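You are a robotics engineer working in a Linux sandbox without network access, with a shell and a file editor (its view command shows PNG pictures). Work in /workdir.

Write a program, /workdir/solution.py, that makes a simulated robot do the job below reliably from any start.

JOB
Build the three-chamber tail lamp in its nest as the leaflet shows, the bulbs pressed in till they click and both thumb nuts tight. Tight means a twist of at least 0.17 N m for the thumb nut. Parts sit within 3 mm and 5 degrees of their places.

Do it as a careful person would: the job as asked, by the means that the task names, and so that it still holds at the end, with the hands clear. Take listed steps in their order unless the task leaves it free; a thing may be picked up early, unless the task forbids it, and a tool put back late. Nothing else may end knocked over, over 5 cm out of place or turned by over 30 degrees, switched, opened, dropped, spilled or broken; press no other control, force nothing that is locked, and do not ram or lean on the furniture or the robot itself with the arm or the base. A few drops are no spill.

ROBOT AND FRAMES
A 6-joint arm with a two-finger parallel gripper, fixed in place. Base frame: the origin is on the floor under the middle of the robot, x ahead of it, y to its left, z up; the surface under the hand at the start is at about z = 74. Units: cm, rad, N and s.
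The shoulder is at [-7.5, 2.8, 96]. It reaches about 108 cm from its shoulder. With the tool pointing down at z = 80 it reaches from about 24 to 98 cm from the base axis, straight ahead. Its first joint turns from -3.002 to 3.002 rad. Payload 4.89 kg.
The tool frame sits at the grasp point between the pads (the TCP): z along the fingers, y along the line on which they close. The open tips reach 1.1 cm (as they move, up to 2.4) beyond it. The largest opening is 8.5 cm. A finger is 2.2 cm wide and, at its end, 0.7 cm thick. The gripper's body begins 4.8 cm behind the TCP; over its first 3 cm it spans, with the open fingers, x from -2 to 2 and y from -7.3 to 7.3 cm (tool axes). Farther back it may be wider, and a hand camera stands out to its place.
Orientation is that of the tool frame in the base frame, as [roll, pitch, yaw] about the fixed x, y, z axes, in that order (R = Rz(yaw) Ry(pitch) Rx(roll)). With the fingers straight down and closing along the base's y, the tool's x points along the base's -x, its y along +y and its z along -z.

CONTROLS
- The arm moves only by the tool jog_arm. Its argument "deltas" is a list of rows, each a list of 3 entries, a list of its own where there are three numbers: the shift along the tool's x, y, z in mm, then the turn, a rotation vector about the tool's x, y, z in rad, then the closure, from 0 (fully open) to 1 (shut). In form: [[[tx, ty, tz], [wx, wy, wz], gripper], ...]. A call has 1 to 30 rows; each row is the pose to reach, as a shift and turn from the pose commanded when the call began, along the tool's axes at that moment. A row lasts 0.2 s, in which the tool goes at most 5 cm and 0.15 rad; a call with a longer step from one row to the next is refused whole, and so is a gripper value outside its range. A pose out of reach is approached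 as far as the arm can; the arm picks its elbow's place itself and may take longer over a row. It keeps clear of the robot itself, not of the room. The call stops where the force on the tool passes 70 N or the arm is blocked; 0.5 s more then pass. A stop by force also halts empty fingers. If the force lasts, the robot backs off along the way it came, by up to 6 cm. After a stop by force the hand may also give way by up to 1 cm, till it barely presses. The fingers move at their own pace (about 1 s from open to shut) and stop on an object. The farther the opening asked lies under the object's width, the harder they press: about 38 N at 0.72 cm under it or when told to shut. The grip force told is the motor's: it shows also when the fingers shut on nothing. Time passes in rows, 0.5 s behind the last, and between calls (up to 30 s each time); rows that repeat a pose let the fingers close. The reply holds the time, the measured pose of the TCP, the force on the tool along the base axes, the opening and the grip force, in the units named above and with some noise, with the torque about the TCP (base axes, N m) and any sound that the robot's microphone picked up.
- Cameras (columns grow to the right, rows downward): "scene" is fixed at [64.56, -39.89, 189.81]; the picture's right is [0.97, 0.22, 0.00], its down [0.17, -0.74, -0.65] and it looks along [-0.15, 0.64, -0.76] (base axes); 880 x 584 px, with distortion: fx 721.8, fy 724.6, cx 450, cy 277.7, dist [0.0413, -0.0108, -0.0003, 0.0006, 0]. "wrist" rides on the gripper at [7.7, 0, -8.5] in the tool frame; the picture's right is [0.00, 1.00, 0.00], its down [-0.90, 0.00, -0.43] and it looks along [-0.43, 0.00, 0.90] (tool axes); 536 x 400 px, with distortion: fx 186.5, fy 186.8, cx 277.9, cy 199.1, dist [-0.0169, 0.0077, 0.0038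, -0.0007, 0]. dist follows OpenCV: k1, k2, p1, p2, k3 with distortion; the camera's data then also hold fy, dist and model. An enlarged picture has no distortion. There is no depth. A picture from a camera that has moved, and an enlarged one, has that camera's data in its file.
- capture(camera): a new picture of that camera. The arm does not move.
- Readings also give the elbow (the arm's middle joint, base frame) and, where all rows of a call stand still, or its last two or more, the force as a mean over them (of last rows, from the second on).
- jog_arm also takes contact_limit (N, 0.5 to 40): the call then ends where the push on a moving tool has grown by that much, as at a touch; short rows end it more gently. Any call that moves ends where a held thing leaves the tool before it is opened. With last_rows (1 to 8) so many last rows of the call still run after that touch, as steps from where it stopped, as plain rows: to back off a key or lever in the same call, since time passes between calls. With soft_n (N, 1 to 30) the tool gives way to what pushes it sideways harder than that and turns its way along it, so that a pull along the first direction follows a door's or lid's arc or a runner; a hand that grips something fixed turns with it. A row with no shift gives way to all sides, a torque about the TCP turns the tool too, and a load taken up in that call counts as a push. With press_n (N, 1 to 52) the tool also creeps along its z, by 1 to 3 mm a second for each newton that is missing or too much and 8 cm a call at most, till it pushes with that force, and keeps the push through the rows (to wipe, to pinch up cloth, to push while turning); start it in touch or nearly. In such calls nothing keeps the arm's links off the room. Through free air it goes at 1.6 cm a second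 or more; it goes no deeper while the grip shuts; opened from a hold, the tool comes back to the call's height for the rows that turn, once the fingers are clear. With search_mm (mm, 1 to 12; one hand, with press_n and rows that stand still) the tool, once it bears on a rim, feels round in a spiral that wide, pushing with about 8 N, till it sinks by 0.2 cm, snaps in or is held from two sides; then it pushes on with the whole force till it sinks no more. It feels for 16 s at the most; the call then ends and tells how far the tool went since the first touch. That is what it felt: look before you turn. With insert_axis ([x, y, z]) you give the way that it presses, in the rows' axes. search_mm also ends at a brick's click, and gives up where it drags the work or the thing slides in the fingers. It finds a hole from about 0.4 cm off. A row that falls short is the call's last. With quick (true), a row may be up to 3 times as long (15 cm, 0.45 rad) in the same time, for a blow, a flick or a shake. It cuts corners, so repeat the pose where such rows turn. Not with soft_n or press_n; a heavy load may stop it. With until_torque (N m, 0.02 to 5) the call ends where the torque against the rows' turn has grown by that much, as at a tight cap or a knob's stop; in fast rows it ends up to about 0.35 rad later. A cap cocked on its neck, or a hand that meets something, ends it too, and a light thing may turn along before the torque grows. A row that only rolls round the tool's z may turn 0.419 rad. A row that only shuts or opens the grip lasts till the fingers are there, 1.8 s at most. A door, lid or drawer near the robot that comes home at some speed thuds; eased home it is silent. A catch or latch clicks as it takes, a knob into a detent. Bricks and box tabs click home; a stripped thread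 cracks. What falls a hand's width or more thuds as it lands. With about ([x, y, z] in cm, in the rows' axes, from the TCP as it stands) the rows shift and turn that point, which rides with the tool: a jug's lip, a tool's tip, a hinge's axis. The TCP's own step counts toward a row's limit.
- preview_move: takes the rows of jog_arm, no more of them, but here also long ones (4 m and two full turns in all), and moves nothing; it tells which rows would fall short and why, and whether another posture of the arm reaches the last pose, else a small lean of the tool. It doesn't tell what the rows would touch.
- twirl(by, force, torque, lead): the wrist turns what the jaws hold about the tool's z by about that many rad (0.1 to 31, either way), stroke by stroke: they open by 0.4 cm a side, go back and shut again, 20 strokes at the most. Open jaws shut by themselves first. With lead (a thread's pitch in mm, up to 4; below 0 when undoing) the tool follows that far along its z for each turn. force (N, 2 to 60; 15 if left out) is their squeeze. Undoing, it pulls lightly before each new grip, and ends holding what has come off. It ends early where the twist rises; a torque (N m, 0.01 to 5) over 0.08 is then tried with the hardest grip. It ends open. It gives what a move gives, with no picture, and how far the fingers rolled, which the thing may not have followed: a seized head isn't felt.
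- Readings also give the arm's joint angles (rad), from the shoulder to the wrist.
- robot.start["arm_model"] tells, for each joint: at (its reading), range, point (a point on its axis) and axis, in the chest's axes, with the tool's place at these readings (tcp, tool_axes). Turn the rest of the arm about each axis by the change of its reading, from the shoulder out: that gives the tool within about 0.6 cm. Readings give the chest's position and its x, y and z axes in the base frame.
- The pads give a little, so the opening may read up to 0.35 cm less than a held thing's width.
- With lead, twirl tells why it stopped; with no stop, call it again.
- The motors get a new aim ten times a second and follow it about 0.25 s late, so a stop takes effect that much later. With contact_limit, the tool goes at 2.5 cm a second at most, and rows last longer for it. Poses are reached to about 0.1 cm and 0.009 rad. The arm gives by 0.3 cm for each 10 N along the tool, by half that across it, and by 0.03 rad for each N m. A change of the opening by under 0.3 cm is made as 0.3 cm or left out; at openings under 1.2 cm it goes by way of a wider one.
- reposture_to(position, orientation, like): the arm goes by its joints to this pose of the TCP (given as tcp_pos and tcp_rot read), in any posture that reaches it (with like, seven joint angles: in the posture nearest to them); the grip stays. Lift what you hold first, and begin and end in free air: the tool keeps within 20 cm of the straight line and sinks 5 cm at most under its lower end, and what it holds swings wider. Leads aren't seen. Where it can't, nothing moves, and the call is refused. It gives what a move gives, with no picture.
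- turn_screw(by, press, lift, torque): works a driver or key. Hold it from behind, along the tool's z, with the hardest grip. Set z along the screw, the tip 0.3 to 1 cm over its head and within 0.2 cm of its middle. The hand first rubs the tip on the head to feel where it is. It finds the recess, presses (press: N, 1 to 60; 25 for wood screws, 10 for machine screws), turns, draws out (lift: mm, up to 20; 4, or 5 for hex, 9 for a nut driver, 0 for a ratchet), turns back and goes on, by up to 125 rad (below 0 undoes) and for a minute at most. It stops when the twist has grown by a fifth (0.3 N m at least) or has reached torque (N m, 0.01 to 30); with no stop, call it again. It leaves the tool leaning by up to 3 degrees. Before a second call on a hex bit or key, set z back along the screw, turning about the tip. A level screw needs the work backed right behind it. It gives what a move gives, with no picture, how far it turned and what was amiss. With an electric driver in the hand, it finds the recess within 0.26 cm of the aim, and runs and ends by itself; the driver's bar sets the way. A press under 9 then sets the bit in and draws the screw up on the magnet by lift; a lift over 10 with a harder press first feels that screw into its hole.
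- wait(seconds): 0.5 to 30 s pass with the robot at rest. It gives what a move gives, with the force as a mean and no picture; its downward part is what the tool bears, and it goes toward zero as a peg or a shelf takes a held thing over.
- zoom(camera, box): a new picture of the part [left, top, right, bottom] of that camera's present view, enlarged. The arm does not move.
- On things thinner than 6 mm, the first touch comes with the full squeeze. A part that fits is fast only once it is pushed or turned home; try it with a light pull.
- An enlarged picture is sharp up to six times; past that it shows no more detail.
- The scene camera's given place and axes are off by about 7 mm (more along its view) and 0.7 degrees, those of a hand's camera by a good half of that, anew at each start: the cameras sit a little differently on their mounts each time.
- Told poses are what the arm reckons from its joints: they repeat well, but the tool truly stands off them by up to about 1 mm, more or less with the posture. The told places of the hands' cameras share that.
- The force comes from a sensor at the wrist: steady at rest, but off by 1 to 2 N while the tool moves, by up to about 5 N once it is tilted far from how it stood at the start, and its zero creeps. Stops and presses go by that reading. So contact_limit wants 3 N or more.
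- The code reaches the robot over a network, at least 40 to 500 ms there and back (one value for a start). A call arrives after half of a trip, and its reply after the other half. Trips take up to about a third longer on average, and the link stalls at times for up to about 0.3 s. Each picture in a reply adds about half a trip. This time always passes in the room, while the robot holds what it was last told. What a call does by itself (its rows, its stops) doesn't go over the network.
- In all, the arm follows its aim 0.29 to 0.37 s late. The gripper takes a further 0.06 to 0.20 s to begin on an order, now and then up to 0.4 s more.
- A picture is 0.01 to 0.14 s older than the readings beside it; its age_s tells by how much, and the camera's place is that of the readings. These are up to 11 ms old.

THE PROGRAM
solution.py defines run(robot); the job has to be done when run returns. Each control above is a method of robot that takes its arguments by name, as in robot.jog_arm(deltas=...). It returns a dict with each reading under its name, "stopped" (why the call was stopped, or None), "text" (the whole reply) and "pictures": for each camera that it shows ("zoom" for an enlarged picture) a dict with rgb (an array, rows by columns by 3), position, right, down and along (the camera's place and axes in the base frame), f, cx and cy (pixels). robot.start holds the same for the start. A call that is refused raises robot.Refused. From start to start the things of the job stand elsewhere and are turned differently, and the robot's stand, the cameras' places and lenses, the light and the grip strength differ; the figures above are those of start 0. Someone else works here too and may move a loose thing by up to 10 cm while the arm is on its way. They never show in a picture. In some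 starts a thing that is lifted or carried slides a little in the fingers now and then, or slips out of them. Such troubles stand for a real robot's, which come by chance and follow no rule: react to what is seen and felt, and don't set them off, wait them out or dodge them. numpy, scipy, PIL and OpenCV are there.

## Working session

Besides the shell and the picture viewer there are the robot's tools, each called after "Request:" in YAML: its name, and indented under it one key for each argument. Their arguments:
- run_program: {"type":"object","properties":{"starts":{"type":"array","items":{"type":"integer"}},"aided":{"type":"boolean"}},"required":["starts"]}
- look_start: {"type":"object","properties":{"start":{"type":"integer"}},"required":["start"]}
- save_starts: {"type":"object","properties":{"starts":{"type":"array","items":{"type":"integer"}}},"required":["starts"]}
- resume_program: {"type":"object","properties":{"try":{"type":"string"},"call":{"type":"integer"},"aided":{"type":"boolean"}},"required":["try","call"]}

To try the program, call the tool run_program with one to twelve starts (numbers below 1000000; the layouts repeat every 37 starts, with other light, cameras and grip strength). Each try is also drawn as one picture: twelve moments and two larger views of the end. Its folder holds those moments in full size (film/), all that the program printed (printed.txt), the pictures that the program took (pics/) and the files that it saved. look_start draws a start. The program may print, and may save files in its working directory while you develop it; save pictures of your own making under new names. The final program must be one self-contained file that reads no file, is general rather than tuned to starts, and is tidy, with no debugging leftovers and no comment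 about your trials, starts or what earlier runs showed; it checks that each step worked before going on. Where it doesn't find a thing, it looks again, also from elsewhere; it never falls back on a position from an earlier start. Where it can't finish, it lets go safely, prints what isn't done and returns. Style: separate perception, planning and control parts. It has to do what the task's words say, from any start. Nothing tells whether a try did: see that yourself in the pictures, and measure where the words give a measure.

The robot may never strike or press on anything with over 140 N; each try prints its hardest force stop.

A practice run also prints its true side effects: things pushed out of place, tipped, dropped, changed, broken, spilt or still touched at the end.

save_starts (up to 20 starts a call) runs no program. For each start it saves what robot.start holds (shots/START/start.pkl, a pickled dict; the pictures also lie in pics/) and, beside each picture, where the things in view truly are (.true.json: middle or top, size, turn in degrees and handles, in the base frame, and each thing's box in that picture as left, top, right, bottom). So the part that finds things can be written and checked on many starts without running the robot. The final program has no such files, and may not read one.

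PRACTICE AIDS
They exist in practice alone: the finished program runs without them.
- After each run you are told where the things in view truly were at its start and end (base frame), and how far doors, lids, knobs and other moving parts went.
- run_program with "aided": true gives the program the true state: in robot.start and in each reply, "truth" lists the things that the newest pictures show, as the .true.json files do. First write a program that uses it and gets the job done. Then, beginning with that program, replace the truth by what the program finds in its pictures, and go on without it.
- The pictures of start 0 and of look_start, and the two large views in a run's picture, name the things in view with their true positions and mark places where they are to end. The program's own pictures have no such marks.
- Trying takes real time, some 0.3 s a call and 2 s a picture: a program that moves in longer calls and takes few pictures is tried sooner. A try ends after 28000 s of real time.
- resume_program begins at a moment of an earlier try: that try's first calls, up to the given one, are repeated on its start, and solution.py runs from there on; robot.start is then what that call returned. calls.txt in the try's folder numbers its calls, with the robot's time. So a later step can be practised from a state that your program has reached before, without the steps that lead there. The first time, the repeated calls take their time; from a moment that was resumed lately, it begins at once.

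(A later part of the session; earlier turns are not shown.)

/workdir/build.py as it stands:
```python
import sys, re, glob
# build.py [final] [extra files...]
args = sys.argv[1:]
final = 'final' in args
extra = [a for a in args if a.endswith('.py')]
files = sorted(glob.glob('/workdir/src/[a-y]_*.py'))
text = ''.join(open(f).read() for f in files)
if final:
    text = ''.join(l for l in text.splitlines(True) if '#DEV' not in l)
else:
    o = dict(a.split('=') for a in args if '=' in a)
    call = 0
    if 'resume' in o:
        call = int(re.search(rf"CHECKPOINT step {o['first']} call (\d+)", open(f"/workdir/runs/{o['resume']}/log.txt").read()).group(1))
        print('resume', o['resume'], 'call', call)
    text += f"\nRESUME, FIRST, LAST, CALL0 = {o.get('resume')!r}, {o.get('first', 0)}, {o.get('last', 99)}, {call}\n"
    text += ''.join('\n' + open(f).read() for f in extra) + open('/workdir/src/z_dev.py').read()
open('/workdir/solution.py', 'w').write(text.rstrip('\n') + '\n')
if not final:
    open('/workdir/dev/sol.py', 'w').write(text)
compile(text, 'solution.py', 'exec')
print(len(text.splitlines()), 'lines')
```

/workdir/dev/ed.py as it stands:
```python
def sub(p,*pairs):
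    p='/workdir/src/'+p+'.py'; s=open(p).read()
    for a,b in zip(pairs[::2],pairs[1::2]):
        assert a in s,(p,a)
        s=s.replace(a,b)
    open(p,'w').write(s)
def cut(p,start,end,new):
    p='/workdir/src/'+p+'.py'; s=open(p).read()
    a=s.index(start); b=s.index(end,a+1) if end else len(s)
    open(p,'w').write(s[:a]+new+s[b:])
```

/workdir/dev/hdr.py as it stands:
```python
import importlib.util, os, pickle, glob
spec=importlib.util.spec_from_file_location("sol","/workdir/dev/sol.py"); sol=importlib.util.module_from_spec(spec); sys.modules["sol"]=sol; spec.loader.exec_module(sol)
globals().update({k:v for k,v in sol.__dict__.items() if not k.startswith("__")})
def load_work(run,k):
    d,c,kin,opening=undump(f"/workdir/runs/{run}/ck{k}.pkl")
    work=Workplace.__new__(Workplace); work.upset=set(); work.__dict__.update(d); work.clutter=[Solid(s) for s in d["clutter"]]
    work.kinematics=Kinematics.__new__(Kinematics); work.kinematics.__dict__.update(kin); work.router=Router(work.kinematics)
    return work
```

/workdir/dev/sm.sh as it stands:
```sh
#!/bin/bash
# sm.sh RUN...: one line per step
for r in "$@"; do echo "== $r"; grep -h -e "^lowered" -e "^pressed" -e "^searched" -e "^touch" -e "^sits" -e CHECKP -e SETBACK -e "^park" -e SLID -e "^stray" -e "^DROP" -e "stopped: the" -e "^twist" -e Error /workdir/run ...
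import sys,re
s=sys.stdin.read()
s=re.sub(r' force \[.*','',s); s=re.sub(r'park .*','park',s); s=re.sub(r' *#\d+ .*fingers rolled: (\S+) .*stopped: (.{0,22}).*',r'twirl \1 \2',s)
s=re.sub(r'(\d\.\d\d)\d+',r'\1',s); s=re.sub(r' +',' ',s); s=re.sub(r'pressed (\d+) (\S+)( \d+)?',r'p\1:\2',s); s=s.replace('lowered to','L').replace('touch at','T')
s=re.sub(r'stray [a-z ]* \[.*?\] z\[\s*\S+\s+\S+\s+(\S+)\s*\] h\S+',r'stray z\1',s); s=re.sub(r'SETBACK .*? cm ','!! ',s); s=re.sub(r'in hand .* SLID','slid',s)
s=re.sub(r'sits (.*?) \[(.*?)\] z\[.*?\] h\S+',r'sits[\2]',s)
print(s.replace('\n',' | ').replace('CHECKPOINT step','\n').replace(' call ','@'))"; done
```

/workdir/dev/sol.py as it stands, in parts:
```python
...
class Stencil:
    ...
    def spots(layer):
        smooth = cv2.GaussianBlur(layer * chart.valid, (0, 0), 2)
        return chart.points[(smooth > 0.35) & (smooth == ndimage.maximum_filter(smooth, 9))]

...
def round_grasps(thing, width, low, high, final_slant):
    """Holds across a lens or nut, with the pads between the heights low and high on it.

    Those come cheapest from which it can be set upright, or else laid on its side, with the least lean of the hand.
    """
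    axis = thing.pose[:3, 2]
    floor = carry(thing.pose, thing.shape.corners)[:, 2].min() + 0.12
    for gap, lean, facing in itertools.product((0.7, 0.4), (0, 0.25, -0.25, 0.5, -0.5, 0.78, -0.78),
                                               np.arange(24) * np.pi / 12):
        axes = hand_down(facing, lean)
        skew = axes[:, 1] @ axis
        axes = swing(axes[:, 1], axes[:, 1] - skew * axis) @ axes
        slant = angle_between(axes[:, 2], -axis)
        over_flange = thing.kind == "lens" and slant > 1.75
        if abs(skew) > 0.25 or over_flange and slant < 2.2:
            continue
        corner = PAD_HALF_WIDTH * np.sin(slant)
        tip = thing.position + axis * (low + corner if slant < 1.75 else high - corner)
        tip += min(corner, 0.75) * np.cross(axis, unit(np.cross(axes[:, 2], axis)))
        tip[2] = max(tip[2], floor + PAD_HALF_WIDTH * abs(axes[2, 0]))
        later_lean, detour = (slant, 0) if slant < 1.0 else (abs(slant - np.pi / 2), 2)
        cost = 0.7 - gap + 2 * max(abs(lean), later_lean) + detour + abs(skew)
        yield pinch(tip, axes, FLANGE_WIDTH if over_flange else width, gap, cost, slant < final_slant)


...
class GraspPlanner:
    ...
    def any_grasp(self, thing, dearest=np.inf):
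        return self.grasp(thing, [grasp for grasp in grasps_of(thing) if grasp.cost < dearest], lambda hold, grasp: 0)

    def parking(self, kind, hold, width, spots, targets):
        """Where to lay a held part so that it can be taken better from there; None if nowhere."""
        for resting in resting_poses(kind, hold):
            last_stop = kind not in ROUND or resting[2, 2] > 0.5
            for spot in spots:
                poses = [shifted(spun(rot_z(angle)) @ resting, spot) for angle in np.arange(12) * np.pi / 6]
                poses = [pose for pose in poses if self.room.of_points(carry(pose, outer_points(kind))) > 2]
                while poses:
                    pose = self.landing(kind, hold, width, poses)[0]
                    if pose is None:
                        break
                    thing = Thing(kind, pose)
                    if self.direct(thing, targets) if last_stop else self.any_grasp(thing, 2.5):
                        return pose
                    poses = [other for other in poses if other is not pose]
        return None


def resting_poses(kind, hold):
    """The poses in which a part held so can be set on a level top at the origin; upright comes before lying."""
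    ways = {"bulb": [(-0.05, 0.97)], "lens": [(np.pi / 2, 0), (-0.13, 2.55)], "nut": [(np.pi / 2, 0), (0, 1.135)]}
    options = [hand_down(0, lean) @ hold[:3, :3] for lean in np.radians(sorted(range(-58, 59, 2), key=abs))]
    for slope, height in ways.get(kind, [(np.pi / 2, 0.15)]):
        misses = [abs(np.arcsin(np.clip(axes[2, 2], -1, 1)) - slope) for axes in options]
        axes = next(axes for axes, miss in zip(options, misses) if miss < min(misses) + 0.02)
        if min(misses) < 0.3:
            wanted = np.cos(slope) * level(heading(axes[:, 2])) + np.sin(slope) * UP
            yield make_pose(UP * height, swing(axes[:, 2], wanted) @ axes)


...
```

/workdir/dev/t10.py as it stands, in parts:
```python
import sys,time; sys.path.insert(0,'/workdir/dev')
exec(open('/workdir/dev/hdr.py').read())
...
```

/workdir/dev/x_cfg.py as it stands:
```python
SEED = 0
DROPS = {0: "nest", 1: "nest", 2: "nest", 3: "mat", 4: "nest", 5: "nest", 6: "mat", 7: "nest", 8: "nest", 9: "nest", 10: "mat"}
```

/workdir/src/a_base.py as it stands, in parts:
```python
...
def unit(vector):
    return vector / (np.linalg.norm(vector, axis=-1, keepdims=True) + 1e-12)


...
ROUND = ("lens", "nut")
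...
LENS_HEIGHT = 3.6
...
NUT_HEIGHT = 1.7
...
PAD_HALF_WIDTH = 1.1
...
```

```bash
cd /workdir && python3 - <<'EOF'
import sys; sys.path.insert(0,'/workdir/dev')
from ed import *
sub('d_plan2', '''        tip += min(corner, 0.75) * np.cross(axis, unit(np.cross(axes[:, 2], axis)))
''', '''        beyond_axis = min(corner, 0.75, 1 if slant < 1.0 else width / 2 - 0.17 - PAD_HALF_WIDTH * abs(np.cos(slant)))
        tip += beyond_axis * np.cross(axis, unit(np.cross(axes[:, 2], axis)))
''', "(abs(slant - np.pi / 2), 2)", "(abs(slant - np.pi / 2), 3)",
'''            last_stop = kind not in ROUND or resting[2, 2] > 0.5
''', '''            righted = kind not in ROUND or resting[2, 2] > 0.5
''', "if last_stop else self.any_grasp(thing, 2.5):", "if righted else self.any_grasp(thing, 2.6 - 2.4 * resting[2, 2]):",
'''    ways = {"bulb": [(-0.05, 0.97)], "lens": [(np.pi / 2, 0), (-0.13, 2.55)], "nut": [(np.pi / 2, 0), (0, 1.135)]}
''', '''    ways = {"bulb": [(-0.05, 0.97)], "lens": [(np.pi / 2, 0), (-0.13, 2.55), (-np.pi / 2, LENS_HEIGHT)],
            "nut": [(np.pi / 2, 0), (0, 1.135), (-np.pi / 2, NUT_HEIGHT)]}
''', "upright comes before lying.", "upright first, upside down last.", "            for spot in spots:\n", "            for spot in spots[:250]:\n")
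EOF
python3 build.py dev/x_cfg.py dev/x_drop.py; timeout 550 python3 dev/t10.py 024_start1 | head -12
```

```text
2430 lines
nut 0 g(lean 0.00 slant 1.57 c3.1 ) z0.00 g(lean 0.78 slant 0.79 c1.6 ) z1.00 g(lean 0.00 slant 0.00 c0.0 F) 0.8s
nut 0 NOGRASP 1.1s
nut 0 g(lean 0.78 slant 0.79 c1.6 ) z1.00 g(lean 0.00 slant 0.00 c0.0 F) 0.5s
nut -1.57 g(lean 0.78 slant 2.36 c4.6 ) z0.00 g(lean 0.78 slant 0.79 c1.6 ) z1.00 g(lean 0.00 slant 0.00 c0.0 F) 0.7s
nut -1.57 g(lean 0.78 slant 2.36 c4.6 ) z0.00 g(lean 0.78 slant 0.79 c1.6 ) z1.00 g(lean 0.00 slant 0.00 c0.0 F) 0.9s
nut -1.57 g(lean 0.78 slant 2.36 c4.6 ) z0.00 g(lean 0.78 slant 0.79 c1.6 ) z1.00 g(lean 0.00 slant 0.00 c0.0 F) 1.1s
lens -0.13 g(lean 0.78 slant 0.92 c1.8 ) z1.00 g(lean 0.00 slant 0.00 c0.0 F) 2.0s
lens -0.13 g(lean 0.78 slant 0.92 c2.0 ) z1.00 g(lean 0.00 slant 0.00 c0.0 F) 2.0s
lens -0.13 NOGRASP 0.6s
lens -1.57 g(lean 0.78 slant 2.36 c4.6 ) z-0.13 g(lean 0.78 slant 0.92 c1.8 ) z1.00 g(lean 0.00 slant 0.00 c0.0 F) 2.5s
lens -1.57 g(lean 0.78 slant 2.36 c4.6 ) z-0.13 g(lean 0.78 slant 0.92 c1.8 ) z1.00 g(lean 0.00 slant 0.00 c0.0 F) 2.3s
lens -1.57 g(lean 0.78 slant 2.36 c4.6 ) z-0.13 g(lean 0.78 slant 0.92 c1.8 ) z1.00 g(lean 0.00 slant 0.00 c0.0 F) 2.1sTraceback (most recent call last):
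  File "/workdir/dev/t10.py", line 24, in <module>
    print(kind,round(slope,2),*out,"%.1fs"%(time.time()-t),flush=True)
    ~~~~~^^^^^^^^^^^^^^^^^^^^^^^^^^^^^^^^^^^^^^^^^^^^^^^^^^^^^^^^^^^^^
BrokenPipeError: [Errno 32] Broken pipe
Exception ignored on flushing sys.stdout:
BrokenPipeError: [Errno 32] Broken pipe
```

Request:
run_program:
  starts: [2,3,5]
  aided: true

```text
start 2: the program ran to its end; ended at 1115 s after 653 calls; force stops 0; side effects: none; picture: runs/026_start2/film.png
truly, at the start (base frame, cm): triple reflector middle [24.0, 55.7, 74.8], turned 93.0 degrees; lamp gasket middle [23.1, 76.6, 75.6], turned 47.0 degrees; lamp bezel middle [58.6, 37.9, 75.8], turned 52.0 degrees; orange lens middle [89.1, 28.9, 75.8], turned 40.0 degrees; red lens middle [78.2, 13.2, 75.8], turned -52.0 degrees; white lens middle [65.4, 30.0, 75.8], turned 149.0 degrees; orange wedge bulb middle [42.2, 67.7, 75.0], turned 118.0 degrees; clear wedge bulb middle [35.7, 77.9, 75.0], turned -61.0 degrees; clear wedge bulb middle [32.5, 66.4, 75.0], turned 119.0 degrees; thumb nut middle [39.5, 37.9, 74.8], turned -172.0 degrees; thumb nut middle [67.0, 19.3, 74.8], turned 89.0 degrees; yellow parts rest middle [23.1, 76.6, 74.7], turned -43.0 degrees; bulb rack middle [18.0, 83.8, 75.0], turned -45.0 degrees
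truly, at the end (base frame, cm): triple reflector middle [45.2, 52.3, 77.7], turned -45.0 degrees; lamp gasket middle [23.1, 76.6, 75.6], turned 47.0 degrees; lamp bezel middle [58.6, 37.9, 75.8], turned 52.0 degrees; orange lens middle [89.1, 28.9, 75.8], turned 40.0 degrees; red lens middle [78.2, 13.2, 75.8], turned -52.0 degrees; white lens middle [65.4, 30.0, 75.8], turned 149.0 degrees; orange wedge bulb middle [41.0, 56.6, 78.7], turned 136.0 degrees; clear wedge bulb middle [55.4, 33.4, 75.4], turned 16.0 degrees; clear wedge bulb middle [45.3, 52.3, 78.7], turned -45.0 degrees; thumb nut middle [39.5, 37.9, 74.8], turned -172.0 degrees; thumb nut middle [67.0, 19.3, 74.8], turned 89.0 degrees; lamp housing middle [45.3, 52.3, 77.5], turned -45.0 degrees; yellow parts rest middle [23.1, 76.6, 74.7], turned -43.0 degrees; blue parts rest middle [58.6, 37.9, 74.7], turned -38.0 degrees
reflector at +0 cm: dropped on purpose
orange bulb at -6 cm: dropped on purpose
clear bulb at +0 cm: dropped on purpose
clear bulb at +6 cm: dropped on purpose
clear bulb at +6 cm: there is no clear way
clear bulb at +6 cm: there is no clear way
Stopped at clear bulb: it is not to be seen on the bench. Not done: clear bulb at +6 cm, gasket at +0 cm, orange lens at -6 cm, red lens at +0 cm, white lens at +6 cm, bezel at +0 cm, nut at -12 cm, nut at +12 cm.

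start 3: the program ran to its end; ended at 984 s after 529 calls; force stops 0; side effects: none; picture: runs/026_start3/film.png
truly, at the start (base frame, cm): triple reflector middle [49.5, -29.3, 74.8], turned -35.0 degrees; lamp gasket middle [69.1, -29.5, 75.6], turned -45.0 degrees; lamp bezel middle [28.3, -68.6, 75.8], turned -45.0 degrees; orange lens middle [39.4, -88.7, 75.8], turned 76.0 degrees; red lens middle [16.5, -86.1, 75.8], turned 27.0 degrees; white lens middle [11.1, -64.5, 75.8], turned 177.0 degrees; orange wedge bulb middle [88.7, -32.0, 75.0], turned -104.0 degrees; clear wedge bulb middle [57.5, -54.0, 75.0], turned -4.0 degrees; clear wedge bulb middle [59.4, -40.6, 75.0], turned -83.0 degrees; thumb nut middle [1.1, -74.7, 74.8], turned 157.0 degrees; thumb nut middle [33.2, -44.6, 74.8], turned 56.0 degrees; lamp housing middle [45.3, -52.3, 77.5], turned -135.0 degrees
truly, at the end (base frame, cm): triple reflector middle [45.3, -52.2, 77.7], turned -135.0 degrees; lamp gasket middle [40.2, -49.0, 75.5], turned -135.0 degrees; lamp bezel middle [28.3, -68.6, 75.8], turned -45.0 degrees; orange lens middle [39.4, -88.7, 75.8], turned 76.0 degrees; red lens middle [16.5, -86.1, 75.8], turned 27.0 degrees; white lens middle [11.1, -64.5, 75.8], turned 177.0 degrees; orange wedge bulb middle [49.5, -48.1, 78.7], turned 44.0 degrees; clear wedge bulb middle [45.3, -52.3, 78.7], turned 45.0 degrees; clear wedge bulb middle [41.1, -56.6, 78.7], turned -136.0 degrees; thumb nut middle [1.1, -74.7, 74.8], turned 157.0 degrees; thumb nut middle [33.2, -44.6, 74.8], turned 56.0 degrees; lamp housing middle [45.3, -52.3, 77.5], turned -135.0 degrees; blue parts rest middle [28.3, -68.6, 74.7], turned -135.0 degrees; leaflet middle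 [66.2, -74.5, 87.3], turned -124.0 degrees; yellow parts rest middle [69.1, -29.6, 74.7], turned -135.0 degrees
reflector at +0 cm: dropped on purpose
orange bulb at -6 cm: dropped on purpose
clear bulb at +0 cm: dropped on purpose
clear bulb at +6 cm: dropped on purpose
gasket at +0 cm: dropped on purpose
gasket at +0 cm: there is no room for the fingers round it
gasket at +0 cm: there is no room for the fingers round it
gasket at +0 cm: there is no room for the fingers round it
gasket at +0 cm: there is no room for the fingers round it
gasket at +0 cm: there is no room for the fingers round it
gasket at +0 cm: there is no room for the fingers round it
gasket at +0 cm: there is no room for the fingers round it
Stopped at gasket at +0 cm: every try has failed. Not done: gasket at +0 cm, orange lens at -6 cm, red lens at +0 cm, white lens at +6 cm, bezel at +0 cm, nut at -12 cm, nut at +12 cm.

start 5: the program ran to its end; ended at 385 s after 213 calls; force stops 0; side effects: none; picture: runs/026_start5/film.png
truly, at the start (base frame, cm): triple reflector middle [30.1, 49.9, 74.8], turned 105.0 degrees; lamp gasket middle [20.7, 67.0, 75.6], turned 72.0 degrees; lamp bezel middle [56.6, 27.5, 75.8], turned 73.0 degrees; orange lens middle [65.3, 46.8, 75.8], turned -72.0 degrees; red lens middle [79.7, 29.4, 75.8], turned 40.0 degrees; white lens middle [46.8, 38.4, 75.8], turned 73.0 degrees; orange wedge bulb middle [5.0, 79.3, 75.3], turned 115.0 degrees; clear wedge bulb middle [30.4, 89.0, 75.0], turned -178.0 degrees; clear wedge bulb middle [44.2, 66.2, 75.0], turned -170.0 degrees; thumb nut middle [72.8, 15.4, 74.8], turned -53.0 degrees; thumb nut middle [68.6, 11.8, 74.8], turned -16.0 degrees; lamp housing middle [45.3, 52.3, 77.5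], turned -45.0 degrees; blue parts rest middle [56.6, 27.5, 74.7], turned -17.0 degrees
truly, at the end (base frame, cm): triple reflector middle [45.2, 52.3, 77.8], turned 135.0 degrees; lamp gasket middle [20.7, 67.0, 75.6], turned 72.0 degrees; lamp bezel middle [56.6, 27.5, 75.8], turned 73.0 degrees; orange lens middle [65.3, 46.8, 75.8], turned -72.0 degrees; red lens middle [79.7, 29.4, 75.8], turned 40.0 degrees; white lens middle [46.8, 38.4, 75.8], turned 73.0 degrees; orange wedge bulb middle [44.9, 63.5, 75.0], turned 127.0 degrees; clear wedge bulb middle [30.4, 89.0, 75.0], turned -178.0 degrees; clear wedge bulb middle [44.2, 66.2, 75.0], turned -169.0 degrees; leaflet middle [68.3, 72.3, 87.3], turned -61.0 degrees; lamp housing middle [45.2, 52.3, 77.5], turned -45.0 degrees; yellow parts rest middle [20.7, 67.0, 74.7], turned -18.0 degrees; bulb rack middle [12.6, 79.5, 75.0], turned -61.0 degrees
reflector at +0 cm: dropped on purpose
orange bulb at -6 cm: dropped on purpose
orange bulb at -6 cm: there is no room for the fingers round it
orange bulb at -6 cm: there is no room for the fingers round it
orange bulb at -6 cm: there is no room for the fingers round it
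orange bulb at -6 cm: there is no room for the fingers round it
orange bulb at -6 cm: there is no room for the fingers round it
orange bulb at -6 cm: there is no room for the fingers round it
orange bulb at -6 cm: there is no room for the fingers round it
Stopped at orange bulb at -6 cm: every try has failed. Not done: orange bulb at -6 cm, clear bulb at +0 cm, clear bulb at +6 cm, gasket at +0 cm, orange lens at -6 cm, red lens at +0 cm, white lens at +6 cm, bezel at +0 cm, nut at -12 cm, nut at +12 cm.
```

```bash
cd /workdir && ls && ls runs | tail -20 && wc -l src/*.py && dev/sm.sh 026_start2 026_start3 026_start5
```

```text
build.py
dev
pics
runs
shots
solution.py
src
start0
015_start4
016_start4
017_start4
018_start1
018_start2
019_start2
020_start2
021_start2
022_start2
023_start2
024_start0
024_start1
024_start3
024_start4
024_start5
024_start6
025_start3
026_start2
026_start3
026_start5
   320 src/a_base.py
   226 src/b_see.py
   315 src/c_find.py
   117 src/c_find2.py
   189 src/d_plan.py
   216 src/d_plan2.py
   146 src/e_ctl.py
   302 src/f_job.py
   182 src/g_handle.py
   229 src/h_build.py
   146 src/z_dev.py
  2388 total
== 026_start2

 0@38 | DROP reflector nest | !! dropped on purpose | stray z0.97 0.89 | stray z0.97 0.84 | L 0.17 | sits[ 0.02 -0.01 0.09] 0.8 0.13 | 
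 1@88 | park | L 0.00 | DROP orange bulb nest | !! dropped on purpose | stray z-0.34 0.64 | stray z-0.07 0.81 | L 0.57 | searched 0.14 [-0.02 0.06] | T 0.11 | p12:0.06 | p22:-0.01 | 
 2@175 | stray z-0. 0.9 | slid | DROP clear bulb nest | !! dropped on purpose | stray z-0.50 0.57 | stray z-0.05 0.8 | park | L 0.07 | stray z-0.02 0.81 | stray z-0.00 0.87 | L 0.32 | T 0.14 | p12:0.11 | p22:0.04 | p32:-0.02 | 
 3@277 | stray z-0.06 0.84 | park | L 0.04 | stray z-0.71 0.54 | stray z-0.06 0.87 | DROP clear bulb mat | !! dropped on purpose | stray z1. 0.0 | stray z1. 0.0 | stray z0.76 0.26 | stray z1. 0.0 | stray z0.12 0.61 | stray z0.12 0.0 | stray z1. 0.0 | stray z0.49 0.33 | !! there is no clear way | stray z0.49 0.26 | stray z1. 0.0 | stray z0.04 0.62 | stray z0.04 0.0 | stray z1. 0.0 | stray z0.06 0.32 | !! there is no clear way | stray z0.02 0.19 | stray z1. 0.0 | stray z-0.07 0.64 | stray z-0.07 0.0 | stray z-0.03 0.27 | stray z-0.04 0.63 | stray z-0.04 0.0 | stray z1. 0.0 | stray z1. 0.0 | stray z1. 0.0 | stray z0.15 0.65 | stray z0.15 0.0 | 
 99@651 | 
== 026_start3

 0@38 | DROP reflector nest | !! dropped on purpose | stray z0.99 0.74 | stray z0.99 0.74 | L 0.05 | sits[0.09 0.11 0.10] 0.8 0.21 | 
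 1@88 | park | L -0.00 | DROP orange bulb nest | !! dropped on purpose | stray z1. 0.0 | stray z-0.67 0.54 | stray z-0.95 0.32 | stray z-0.95 0.31 | stray z-0.07 0.94 | L 0.25 | T 0.12 | p12:0.09 | p22:0.08 | p32:-0.04 | 
 2@249 | stray z-0.07 0.93 | DROP clear bulb nest | !! dropped on purpose | stray z-0.08 0.93 | stray z-0.06 0.88 | park | L 0.00 | stray z-0.08 0.9 | stray z-0.06 0.9 | L 0.69 | searched 0.05 [-0.06 0.01] | T 0.13 | p12:0.10 | p22:0.08 | p32:-0.04 | 
 3@356 | stray z-0.05 0.82 | DROP clear bulb mat | !! dropped on purpose | stray z-0.07 0.93 | stray z-0.07 0.91 | L 0.33 | T 0.13 | p12:0.12 | p22:0.09 | p32:-0.02 | 
 4@432 | DROP gasket nest | !! dropped on purpose | stray z0.88 0.9 | stray z0.87 0.87 | !! there is no room for the fingers round it | stray z0.87 0.84 | !! there is no room for the fingers round it | stray z0.87 0.84 | !! there is no room for the fingers round it | stray z0.87 0.85 | !! there is no room for the fingers round it | stray z0.87 0.84 | !! there is no room for the fingers round it | stray z0.87 0.85 | !! there is no room for the fingers round it | stray z0.87 0.85 | !! there is no room for the fingers round it | 
 99@527 | 
== 026_start5

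 0@38 | DROP reflector nest | !! dropped on purpose | stray z0.94 0.68 | stray z0.94 0.68 | slid | L 0.11 | sits[0.00 0.13 0.19] 0.7 0.25 | 
 1@89 | stray z0.22 0.0 | DROP orange bulb nest | !! dropped on purpose | stray z-0.44 0.67 | stray z-0.04 0.83 | !! there is no room for the fingers round it | stray z-0.04 0.82 | !! there is no room for the fingers round it | stray z-0.05 0.89 | !! there is no room for the fingers round it | stray z-0.05 0.88 | !! there is no room for the fingers round it | stray z-0.05 0.89 | !! there is no room for the fingers round it | stray z-0.05 0.86 | !! there is no room for the fingers round it | stray z-0.04 0.89 | !! there is no room for the fingers round it | 
 99@211 | 
```

```bash
cd /workdir && cat src/a_base.py src/e_ctl.py
```

```text
"""Builds the three-chamber tail lamp in its nest.

Order of the leaflet: reflector, three bulbs, gasket, three lenses, bezel, two thumb nuts.
Parts of this file: geometry, part models, perception, planning, control, the job.
Lengths are in cm, angles in rad, poses are 4 x 4 matrices in the robot's base frame.
"""
import contextlib
import functools
import itertools
from dataclasses import dataclass, field

import cv2
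import numpy as np
from scipy import ndimage
from scipy.optimize import least_squares
from scipy.spatial import ConvexHull
from scipy.spatial.transform import Rotation

# ======================================================================================
# Geometry
# ======================================================================================

UP = np.array([0.0, 0.0, 1.0])


def turn(vector):
    return Rotation.from_rotvec(vector).as_matrix()


def turn_vector(matrix):
    return Rotation.from_matrix(matrix).as_rotvec()


def rot_x(angle):
    return turn([angle, 0, 0])


def rot_y(angle):
    return turn([0, angle, 0])


def rot_z(angle):
    return turn([0, 0, angle])


def make_pose(position=(0, 0, 0), rotation=None):
    pose = np.eye(4)
    pose[:3, 3] = position
    if rotation is not None:
        pose[:3, :3] = rotation
    return pose


def spun(rotation):
    return make_pose(rotation=rotation)


def shifted(pose, offset):
    """The pose moved along the base axes."""
    return make_pose(pose[:3, 3] + offset, pose[:3, :3])


def inverse(pose):
    return make_pose(-pose[:3, :3].T @ pose[:3, 3], pose[:3, :3].T)


def carry(pose, points):
    return np.asarray(points, float) @ pose[:3, :3].T + pose[:3, 3]


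def unit(vector):
    return vector / (np.linalg.norm(vector, axis=-1, keepdims=True) + 1e-12)


def heading(vector):
    return float(np.arctan2(vector[1], vector[0]))


def level(angle):
    return np.array([np.cos(angle), np.sin(angle), 0.0])


def wrap(angle, period=2 * np.pi):
    return (angle + period / 2) % period - period / 2


def angle_between(a, b):
    return float(np.arccos(np.clip(unit(a) @ unit(b), -1, 1)))


def flat_distance(a, b):
    return float(np.linalg.norm((np.asarray(a) - b)[:2]))


def swing(a, b):
    """The shortest rotation that takes direction a to direction b."""
    axis = np.cross(a, b)
    if np.linalg.norm(axis) < 1e-9:
        axis = np.cross(a, [0.6, 0.8, 0.01])
    return turn(unit(axis) * angle_between(a, b))


class Solid:
    """A convex body, kept as its corners and its bounding planes."""

    def __init__(self, corners, planes=None):
        self.corners = np.asarray(corners, float)
        if planes is None:
            planes = np.unique(np.round(ConvexHull(self.corners).equations, 5), axis=0)
        self.planes = planes
        self.middle = (self.corners.max(0) + self.corners.min(0)) / 2
        self.radius = float(np.linalg.norm(self.corners - self.middle, axis=1).max())

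    def at(self, pose):
        normals = self.planes[:, :3] @ pose[:3, :3].T
        return Solid(carry(pose, self.corners), np.c_[normals, self.planes[:, 3] - normals @ pose[:3, 3]])

    def distance(self, points):
        """A lower bound of the distance to the body; below zero inside."""
        return (points @ self.planes[:, :3].T + self.planes[:, 3]).max(-1)

    def hides(self, eye, points, margin=0.0):
        """Which points lie behind the body (grown by margin) as seen from the eye."""
        rays = points - eye
        room = margin - self.planes[:, 3] - self.planes[:, :3] @ eye
        slope = rays @ self.planes[:, :3].T
        slope[np.abs(slope) < 1e-9] = 1e-9
        enter = np.where(slope < 0, room / slope, 0.0).max(1)
        leave = np.where(slope > 0, room / slope, np.inf).min(1)
        return (enter < leave) & (enter < 1 - 0.03 / np.linalg.norm(rays, axis=1))


def box_corners(x, y, z):
    return np.array(list(itertools.product(x, y, z)), float)


def box(x, y, z):
    return Solid(box_corners(x, y, z))


def ring(radius, z, x=0.0, count=32):
    angle = np.arange(count) * 2 * np.pi / count
    return np.c_[x + radius * np.cos(angle), radius * np.sin(angle), np.full(count, z)]


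def lathe(profile, x=0.0, count=32):
    """A round body from (height, radius) pairs."""
    return Solid(np.vstack([ring(radius, z, x, count) for z, radius in profile]))


def slab(length, width, z, corner):
    """A plate with rounded corners."""
    centres = box_corners((corner - length / 2, length / 2 - corner), (corner - width / 2, width / 2 - corner), z)
    return Solid((centres[:, None] + ring(corner, 0, count=12)).reshape(-1, 3))


def circle_edge(radius, z, x=0.0, side=0, count=36):
    """Samples of a level circle: points, tangents, and the half that shows (1 far, -1 near, 0 both)."""
    points = ring(radius, z, x, count)
    return np.c_[points, np.cross(UP, ring(1, 0, count=count)), np.full(count, side)]


def line_edge(start, end, count):
    start, end = np.array(start, float), np.array(end, float)
    share = (np.arange(count)[:, None] + 0.75) / (count + 0.5)
    return np.c_[start + (end - start) * share, np.tile(unit(end - start), (count, 1)), np.zeros(count)]


def frame_edge(x, y, z, counts):
    corners = [(x[0], y[0], z), (x[1], y[0], z), (x[1], y[1], z), (x[0], y[1], z)]
    return np.vstack([line_edge(corners[i], corners[(i + 1) % 4], counts[i % 2]) for i in range(4)])


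# ======================================================================================
# Part models
# ======================================================================================

TABLE_Z = 74.0
CHAMBERS = {"orange": -6.0, "red": 0.0, "white": 6.0}
STUDS = (-11.8, 11.8)
PLATES = ("reflector", "gasket", "bezel")
ROUND = ("lens", "nut")
# Heights over the nest's plate.
NEST_THICKNESS = 1.0
POCKET_FLOOR = 1.9
HOUSING_TOP = 2.2
SOCKET_TOP = 2.78
GASKET_TOP = 2.6
COLLAR_TOP = 2.9
BEZEL_TOP = 3.7
STUD_TOP = 4.9
# A bulb's origin is the middle of its glass; x runs along its blade's width, z to its dome.
BULB_SHOULDER = 1.4
BLADE_LENGTH = 0.8
BULB_CROWN = 1.3
LENS_HEIGHT = 3.6
FLANGE_WIDTH = 5.14
NUT_HEIGHT = 1.7
REST_HEIGHT = 1.4
THREAD_PITCH_MM = 1.0


@dataclass
class Shape:
    """What the camera can match (outlines of solids, drawn edges) and what the hand must avoid."""
    solids: list
    edges: np.ndarray = field(default_factory=lambda: np.zeros((0, 7)))
    bulk: list = None

    def __post_init__(self):
        self.bulk = self.bulk or self.solids
        self.corners = np.vstack([solid.corners for solid in self.bulk])
        self.radius = float(np.linalg.norm(self.corners, axis=1).max())


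def holed_plate(thickness, big, small):
    holes = [(x, big, 40) for x in CHAMBERS.values()] + [(x, small, 14) for x in STUDS]
    edges = [circle_edge(r, thickness, x, -1, n) for x, r, n in holes]
    edges += [circle_edge(r, 0, x, 1, n) for x, r, n in holes[:3]]
    return Shape([slab(26, 5.6, (0, thickness), 0.6)], np.vstack(edges))


def nest_shape(bare):
    """The nest with the housing; the sockets and the pocket show only while it is bare."""
    solids = [box((-15.95, 15.95), (-5.13, 5.13), (-NEST_THICKNESS + 0.05, 0)),
              box((-13, 13), (-2.8, 2.8), (0, HOUSING_TOP - 0.03))]
    solids += [lathe([(COLLAR_TOP, 0.295), (STUD_TOP - 0.08, 0.295), (STUD_TOP, 0.24)], x, 16) for x in STUDS]
    blocks = [box((x - 1.3, x + 1.3), (side * 2.85, side * 3.65), (0, 1.4))
              for x in (-10.2, 0, 10.2) for side in (-1, 1)]
    blocks += [box((side * 13.05, side * 14.05), (-1.5, 1.5), (0, 1.4)) for side in (-1, 1)]
    collars = [lathe([(HOUSING_TOP, 0.6), (COLLAR_TOP, 0.6)], x, 12) for x in STUDS]
    sockets = [lathe([(POCKET_FLOOR, 1.0), (SOCKET_TOP - 0.1, 1.0), (SOCKET_TOP, 0.9)], x) for x in CHAMBERS.values()]
    edges = [frame_edge((x - 2.2, x + 2.2), (-5.0, -4.0), 0.02, (4, 3)) for x in (-6, 0)]
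    return Shape(solids + (sockets if bare else []), np.vstack(edges), solids + blocks + collars + sockets)


def leaflet_shape():
    """The stand of the leaflet; its origin is the middle of its front foot."""
    return Shape([Solid([(x, y, z) for x in (-21.2, 21.2) for y, z in ((0, 0), (14.7, 26.7), (20, 0))])])


SHAPES = {
    "nest": nest_shape(False),
    "bare nest": nest_shape(True),
    "leaflet": leaflet_shape(),
    "reflector": Shape([slab(16.4, 4.4, (0, 0.2), 0.4)]
                       + [lathe([(0.2, 1.85), (1.48, 1.85), (1.6, 1.75)], x) for x in CHAMBERS.values()]),
    "gasket": holed_plate(0.4, 1.97, 0.68),
    "bezel": holed_plate(0.8, 2.33, 0.36),
    "lens": Shape([lathe([(0, 2.57), (0.3, 2.57)], count=48),
                   lathe([(0.3, 2.25), (2.95, 2.22), (3.39, 1.9), (LENS_HEIGHT, 0.8)], count=48)],
                  np.vstack([circle_edge(2.225, 2.95, side=-1, count=60), circle_edge(1.905, 3.39, side=-1, count=60)])),
    "nut": Shape([lathe([(0, 0.78), (0.5, 0.78)]), lathe([(0.5, 1.135), (NUT_HEIGHT, 1.135)])],
                 np.vstack([circle_edge(0.32, z, count=12) for z in (-0.01, NUT_HEIGHT + 0.01)])),
    "bulb": Shape([box((-0.69, 0.69), (-0.187, 0.187), (-BULB_SHOULDER - BLADE_LENGTH + 0.02, -BULB_SHOULDER)),
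                   lathe([(-BULB_SHOULDER, 0.905), (-0.95, 0.905)], count=24),
                   lathe([(-0.95, 0.77), (-0.6, 1.0), (0.6, 1.0), (0.96, 0.9), (1.23, 0.63), (BULB_CROWN, 0.15)],
                         count=24)]),
    "rack": Shape([box((-7.5, 7.5), (-2, 2), (0, 1.17))]
                  + [lathe([(1.17, 1.0), (1.9, 1.0), (2.0, 0.9)], x, 24) for x in (-5, 0, 5)]),
}


@dataclass(eq=False)
class Thing:
    kind: str
    pose: np.ndarray
    colour: str = ""
    support: float = 0.0
    fitted: bool = False

    @property
    def shape(self):
        return SHAPES[self.kind]

    @property
    def position(self):
        return self.pose[:3, 3]

    @property
    def name(self):
        return f"{self.colour} {self.kind}".strip()

    def bulk(self):
        return [solid.at(self.pose) for solid in self.shape.bulk]


FULL_OPENING = 8.5
PAD_HALF_WIDTH = 1.1
CAMERA_IN_TOOL = make_pose((7.7, 0, -8.5), np.c_[[0, 1, 0], [-0.9035, 0, -0.4286], [-0.4286, 0, 0.9035]])


def tip_reach(opening):
    """How far the fingertips stand beyond the TCP; they swing on links of 5.7 cm."""
    return float(np.sqrt(5.715 ** 2 - (3.76 - (FULL_OPENING - opening) / 2) ** 2) - 3.28)


def bearing_reach(opening):
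    """The same for fingertips that bear on something."""
    return tip_reach(opening) - 0.09


def hand_solids(opening):
    """The fingers (pad, back and links of each), the palm, the body, the camera and the rear box."""
    tip, half = tip_reach(opening), opening / 2
    solids = []
    for side in (-1, 1):
        pad = box_corners((-PAD_HALF_WIDTH, PAD_HALF_WIDTH), (half, half + 0.72), (tip - 3.75, tip))
        back = np.vstack([box_corners((-0.8, 0.8), (half + 0.5, half + 0.75), (tip - 0.1,)),
                          box_corners((-0.8, 0.8), (half + 0.5, half + 1.4), (tip - 0.9, tip - 3.75))])
        links = np.vstack([box_corners((-1.5, 1.5), (half + 0.3, half + 2.6), (tip - 3.6,)),
                           box_corners((-2, 2), (half + 0.3, half + 3.0), (tip - 5.0,)),
                           box_corners((-2, 2), (1.0, 6.2 + 0.13 * opening), (-7.0 + 0.2 * opening, -8.5))])
        solids += [Solid(corners * (1, side, 1)) for corners in (pad, back, links)]
    solids += [box((-2, 2), (-4, 4), (-9, -4.8)), lathe([(-8, 3.0), (-9.3, 3.9), (-19, 3.9)], count=12),
               box((-1.3, 1.3), (-1.3, 1.3), (-2.7, -0.1)).at(CAMERA_IN_TOOL),
               box((-5.5, -3.0), (-1.7, 1.7), (-12.2, -7.7))]
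    return solids


# ======================================================================================
# Control
# ======================================================================================

class Setback(Exception):
    """A step did not work out; it may be tried again."""


class Impasse(Exception):
    """The job cannot go on."""


def ask(robot, control, **arguments):
    try:
        return getattr(robot, control)(**arguments)
    except robot.Refused as refusal:
        raise Setback(f"the robot refused: {refusal}") from refusal


class Arm:
    """Moves the tool to poses in the base frame and keeps the newest readings."""
    MAX_ROWS = 30
    GIVE = 0.035

    def __init__(self, robot):
        self.robot = robot
        self.asked_opening = FULL_OPENING
        self.clicks = 0
        self.note(robot.start)

    def note(self, reading):
        self.reading = reading
        self.clicks += any(sound in reading["text"].partition("heard")[2] for sound in ("snap", "click"))
        self.pose = make_pose(reading["tcp_pos"], Rotation.from_euler("xyz", reading["tcp_rot"]).as_matrix())

    @property
    def opening(self):
        return float(np.clip(self.reading["grip_width"], 0, FULL_OPENING))

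    @property
    def force(self):
        return np.array(self.reading["ft_force"], float)

    def jog(self, poses, **options):
        """One call through the poses; tells why it stopped, or None."""
        here = inverse(self.pose)
        closure = float(np.clip(1 - self.asked_opening / FULL_OPENING, 0, 1))
        steps = [here @ pose for pose in poses]
        rows = [[(10 * step[:3, 3]).tolist(), turn_vector(step[:3, :3]).tolist(), closure] for step in steps]
        self.note(ask(self.robot, "jog_arm", deltas=rows, **options))
        return self.reading["stopped"]

    def follow(self, poses):
        """Goes along a way through free air."""
        for first in range(0, len(poses), self.MAX_ROWS):
            stop = self.jog(poses[first:first + self.MAX_ROWS])
            if stop:
                raise Setback(f"the move was stopped: {stop}")

    def line(self, goal, step=1.5):
        turning = np.linalg.norm(turn_vector(self.pose[:3, :3].T @ goal[:3, :3]))
        count = max(np.linalg.norm(goal[:3, 3] - self.pose[:3, 3]) / step, turning / 0.1, 1)
        return straight(self.pose, goal, int(np.ceil(count)))

    def move(self, goal, step=1.5):
        self.follow(self.line(goal, step) + [goal])

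    def shift(self, offset, step=1.5):
        self.move(shifted(self.pose, offset), step)

    def settle(self, goal):
        """Moves to the goal; the joints stick and slip, so a miss to the side is worth another try or two."""
        self.move(goal)
        for _ in range(3):
            if flat_distance(self.pose[:3, 3], goal[:3, 3]) < 0.05:
                break
            self.jog(straight(self.pose, goal, 3)[1:2] * 2)

    def feel(self, goal, limit, step=0.3):
        """Goes straight to the goal unless something pushes back by limit N; tells whether it was stopped."""
        step = max(step, np.linalg.norm(goal[:3, 3] - self.pose[:3, 3]) / (self.MAX_ROWS - 2))
        return bool(self.jog(self.line(goal, step) + [goal], contact_limit=limit))

    def press(self, force, spot=None, wobble=0.0, **options):
        """Pushes down with this force. The tool, which gives sideways under load, stays over the spot or circles it."""
        pose = self.pose if spot is None else make_pose((*spot[:2], self.pose[2, 3]), self.pose[:3, :3])
        circling = [shifted(pose, wobble * level(row * np.pi / 6)) for row in range(18 if wobble else 0)]
        return self.jog(circling + [pose] * 8, press_n=force, insert_axis=(-self.pose[2, :3]).tolist(), **options)

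    def unload(self):
        """Takes back the push that a press has left."""
        for _ in range(3):
            if self.force[2] > 4:
                self.jog([shifted(self.pose, UP * self.GIVE * self.force[2])] * 2)

    def grip(self, opening):
        self.asked_opening = float(np.clip(opening, 0, FULL_OPENING))
        self.jog([self.pose] * 3)

    def rest(self, seconds=0.5):
        self.note(ask(self.robot, "wait", seconds=seconds))

    def twirl(self, **options):
        """Turns what stands between the jaws; tells whether the twist has risen to the torque."""
        self.note(ask(self.robot, "twirl", **options))
        self.asked_opening = self.opening
        return "twist" in (self.reading["stopped"] or "")


class Cameras:
    """Takes pictures. The hand camera's views carry the calibrated mount and the hand's own outline."""

    def __init__(self, robot, arm):
        self.robot, self.arm = robot, arm
        self.mount = np.eye(4)
        self.wide = View(robot.start["pictures"]["wrist"])
        self.tool_in_camera = inverse(self.wide.told) @ arm.pose

    def wrist(self, box=None):
        if box is None:
            picture = ask(self.robot, "capture", camera="wrist")["pictures"]["wrist"]
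        else:
            picture = ask(self.robot, "zoom", camera="wrist", box=np.rint(box).astype(int).tolist())["pictures"]["zoom"]
        view = View(picture, self.mount)
        view.tool = self.arm.pose = view.told @ self.tool_in_camera
        view.blockers = [solid.at(view.tool) for solid in hand_solids(self.arm.opening)[:7]]
        return view

    def close_up(self, points, most=6.0):
        """An enlarged picture from the hand's camera that holds these points."""
        self.wide.pose = self.arm.pose @ CAMERA_IN_TOOL @ self.mount
        size = self.wide.size
        pixels = np.clip(self.wide.project(points), 0, size)
        half = size / 2 * np.clip(((np.ptp(pixels, axis=0) + 10) / size).max(), 1 / most, 1)
        middle = np.clip((pixels.min(0) + pixels.max(0)) / 2, half, size - half)
        return self.wrist(np.r_[middle - half, middle + half])

    def panorama(self):
        """Two enlarged pictures of the band over the fingers."""
        width, height = self.wide.size * 0.57
        return [self.wrist((left, 0, left + width, height)) for left in (0, self.wide.size[0] - width)]

    def scene(self):
        return View(ask(self.robot, "capture", camera="scene")["pictures"]["scene"])
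```

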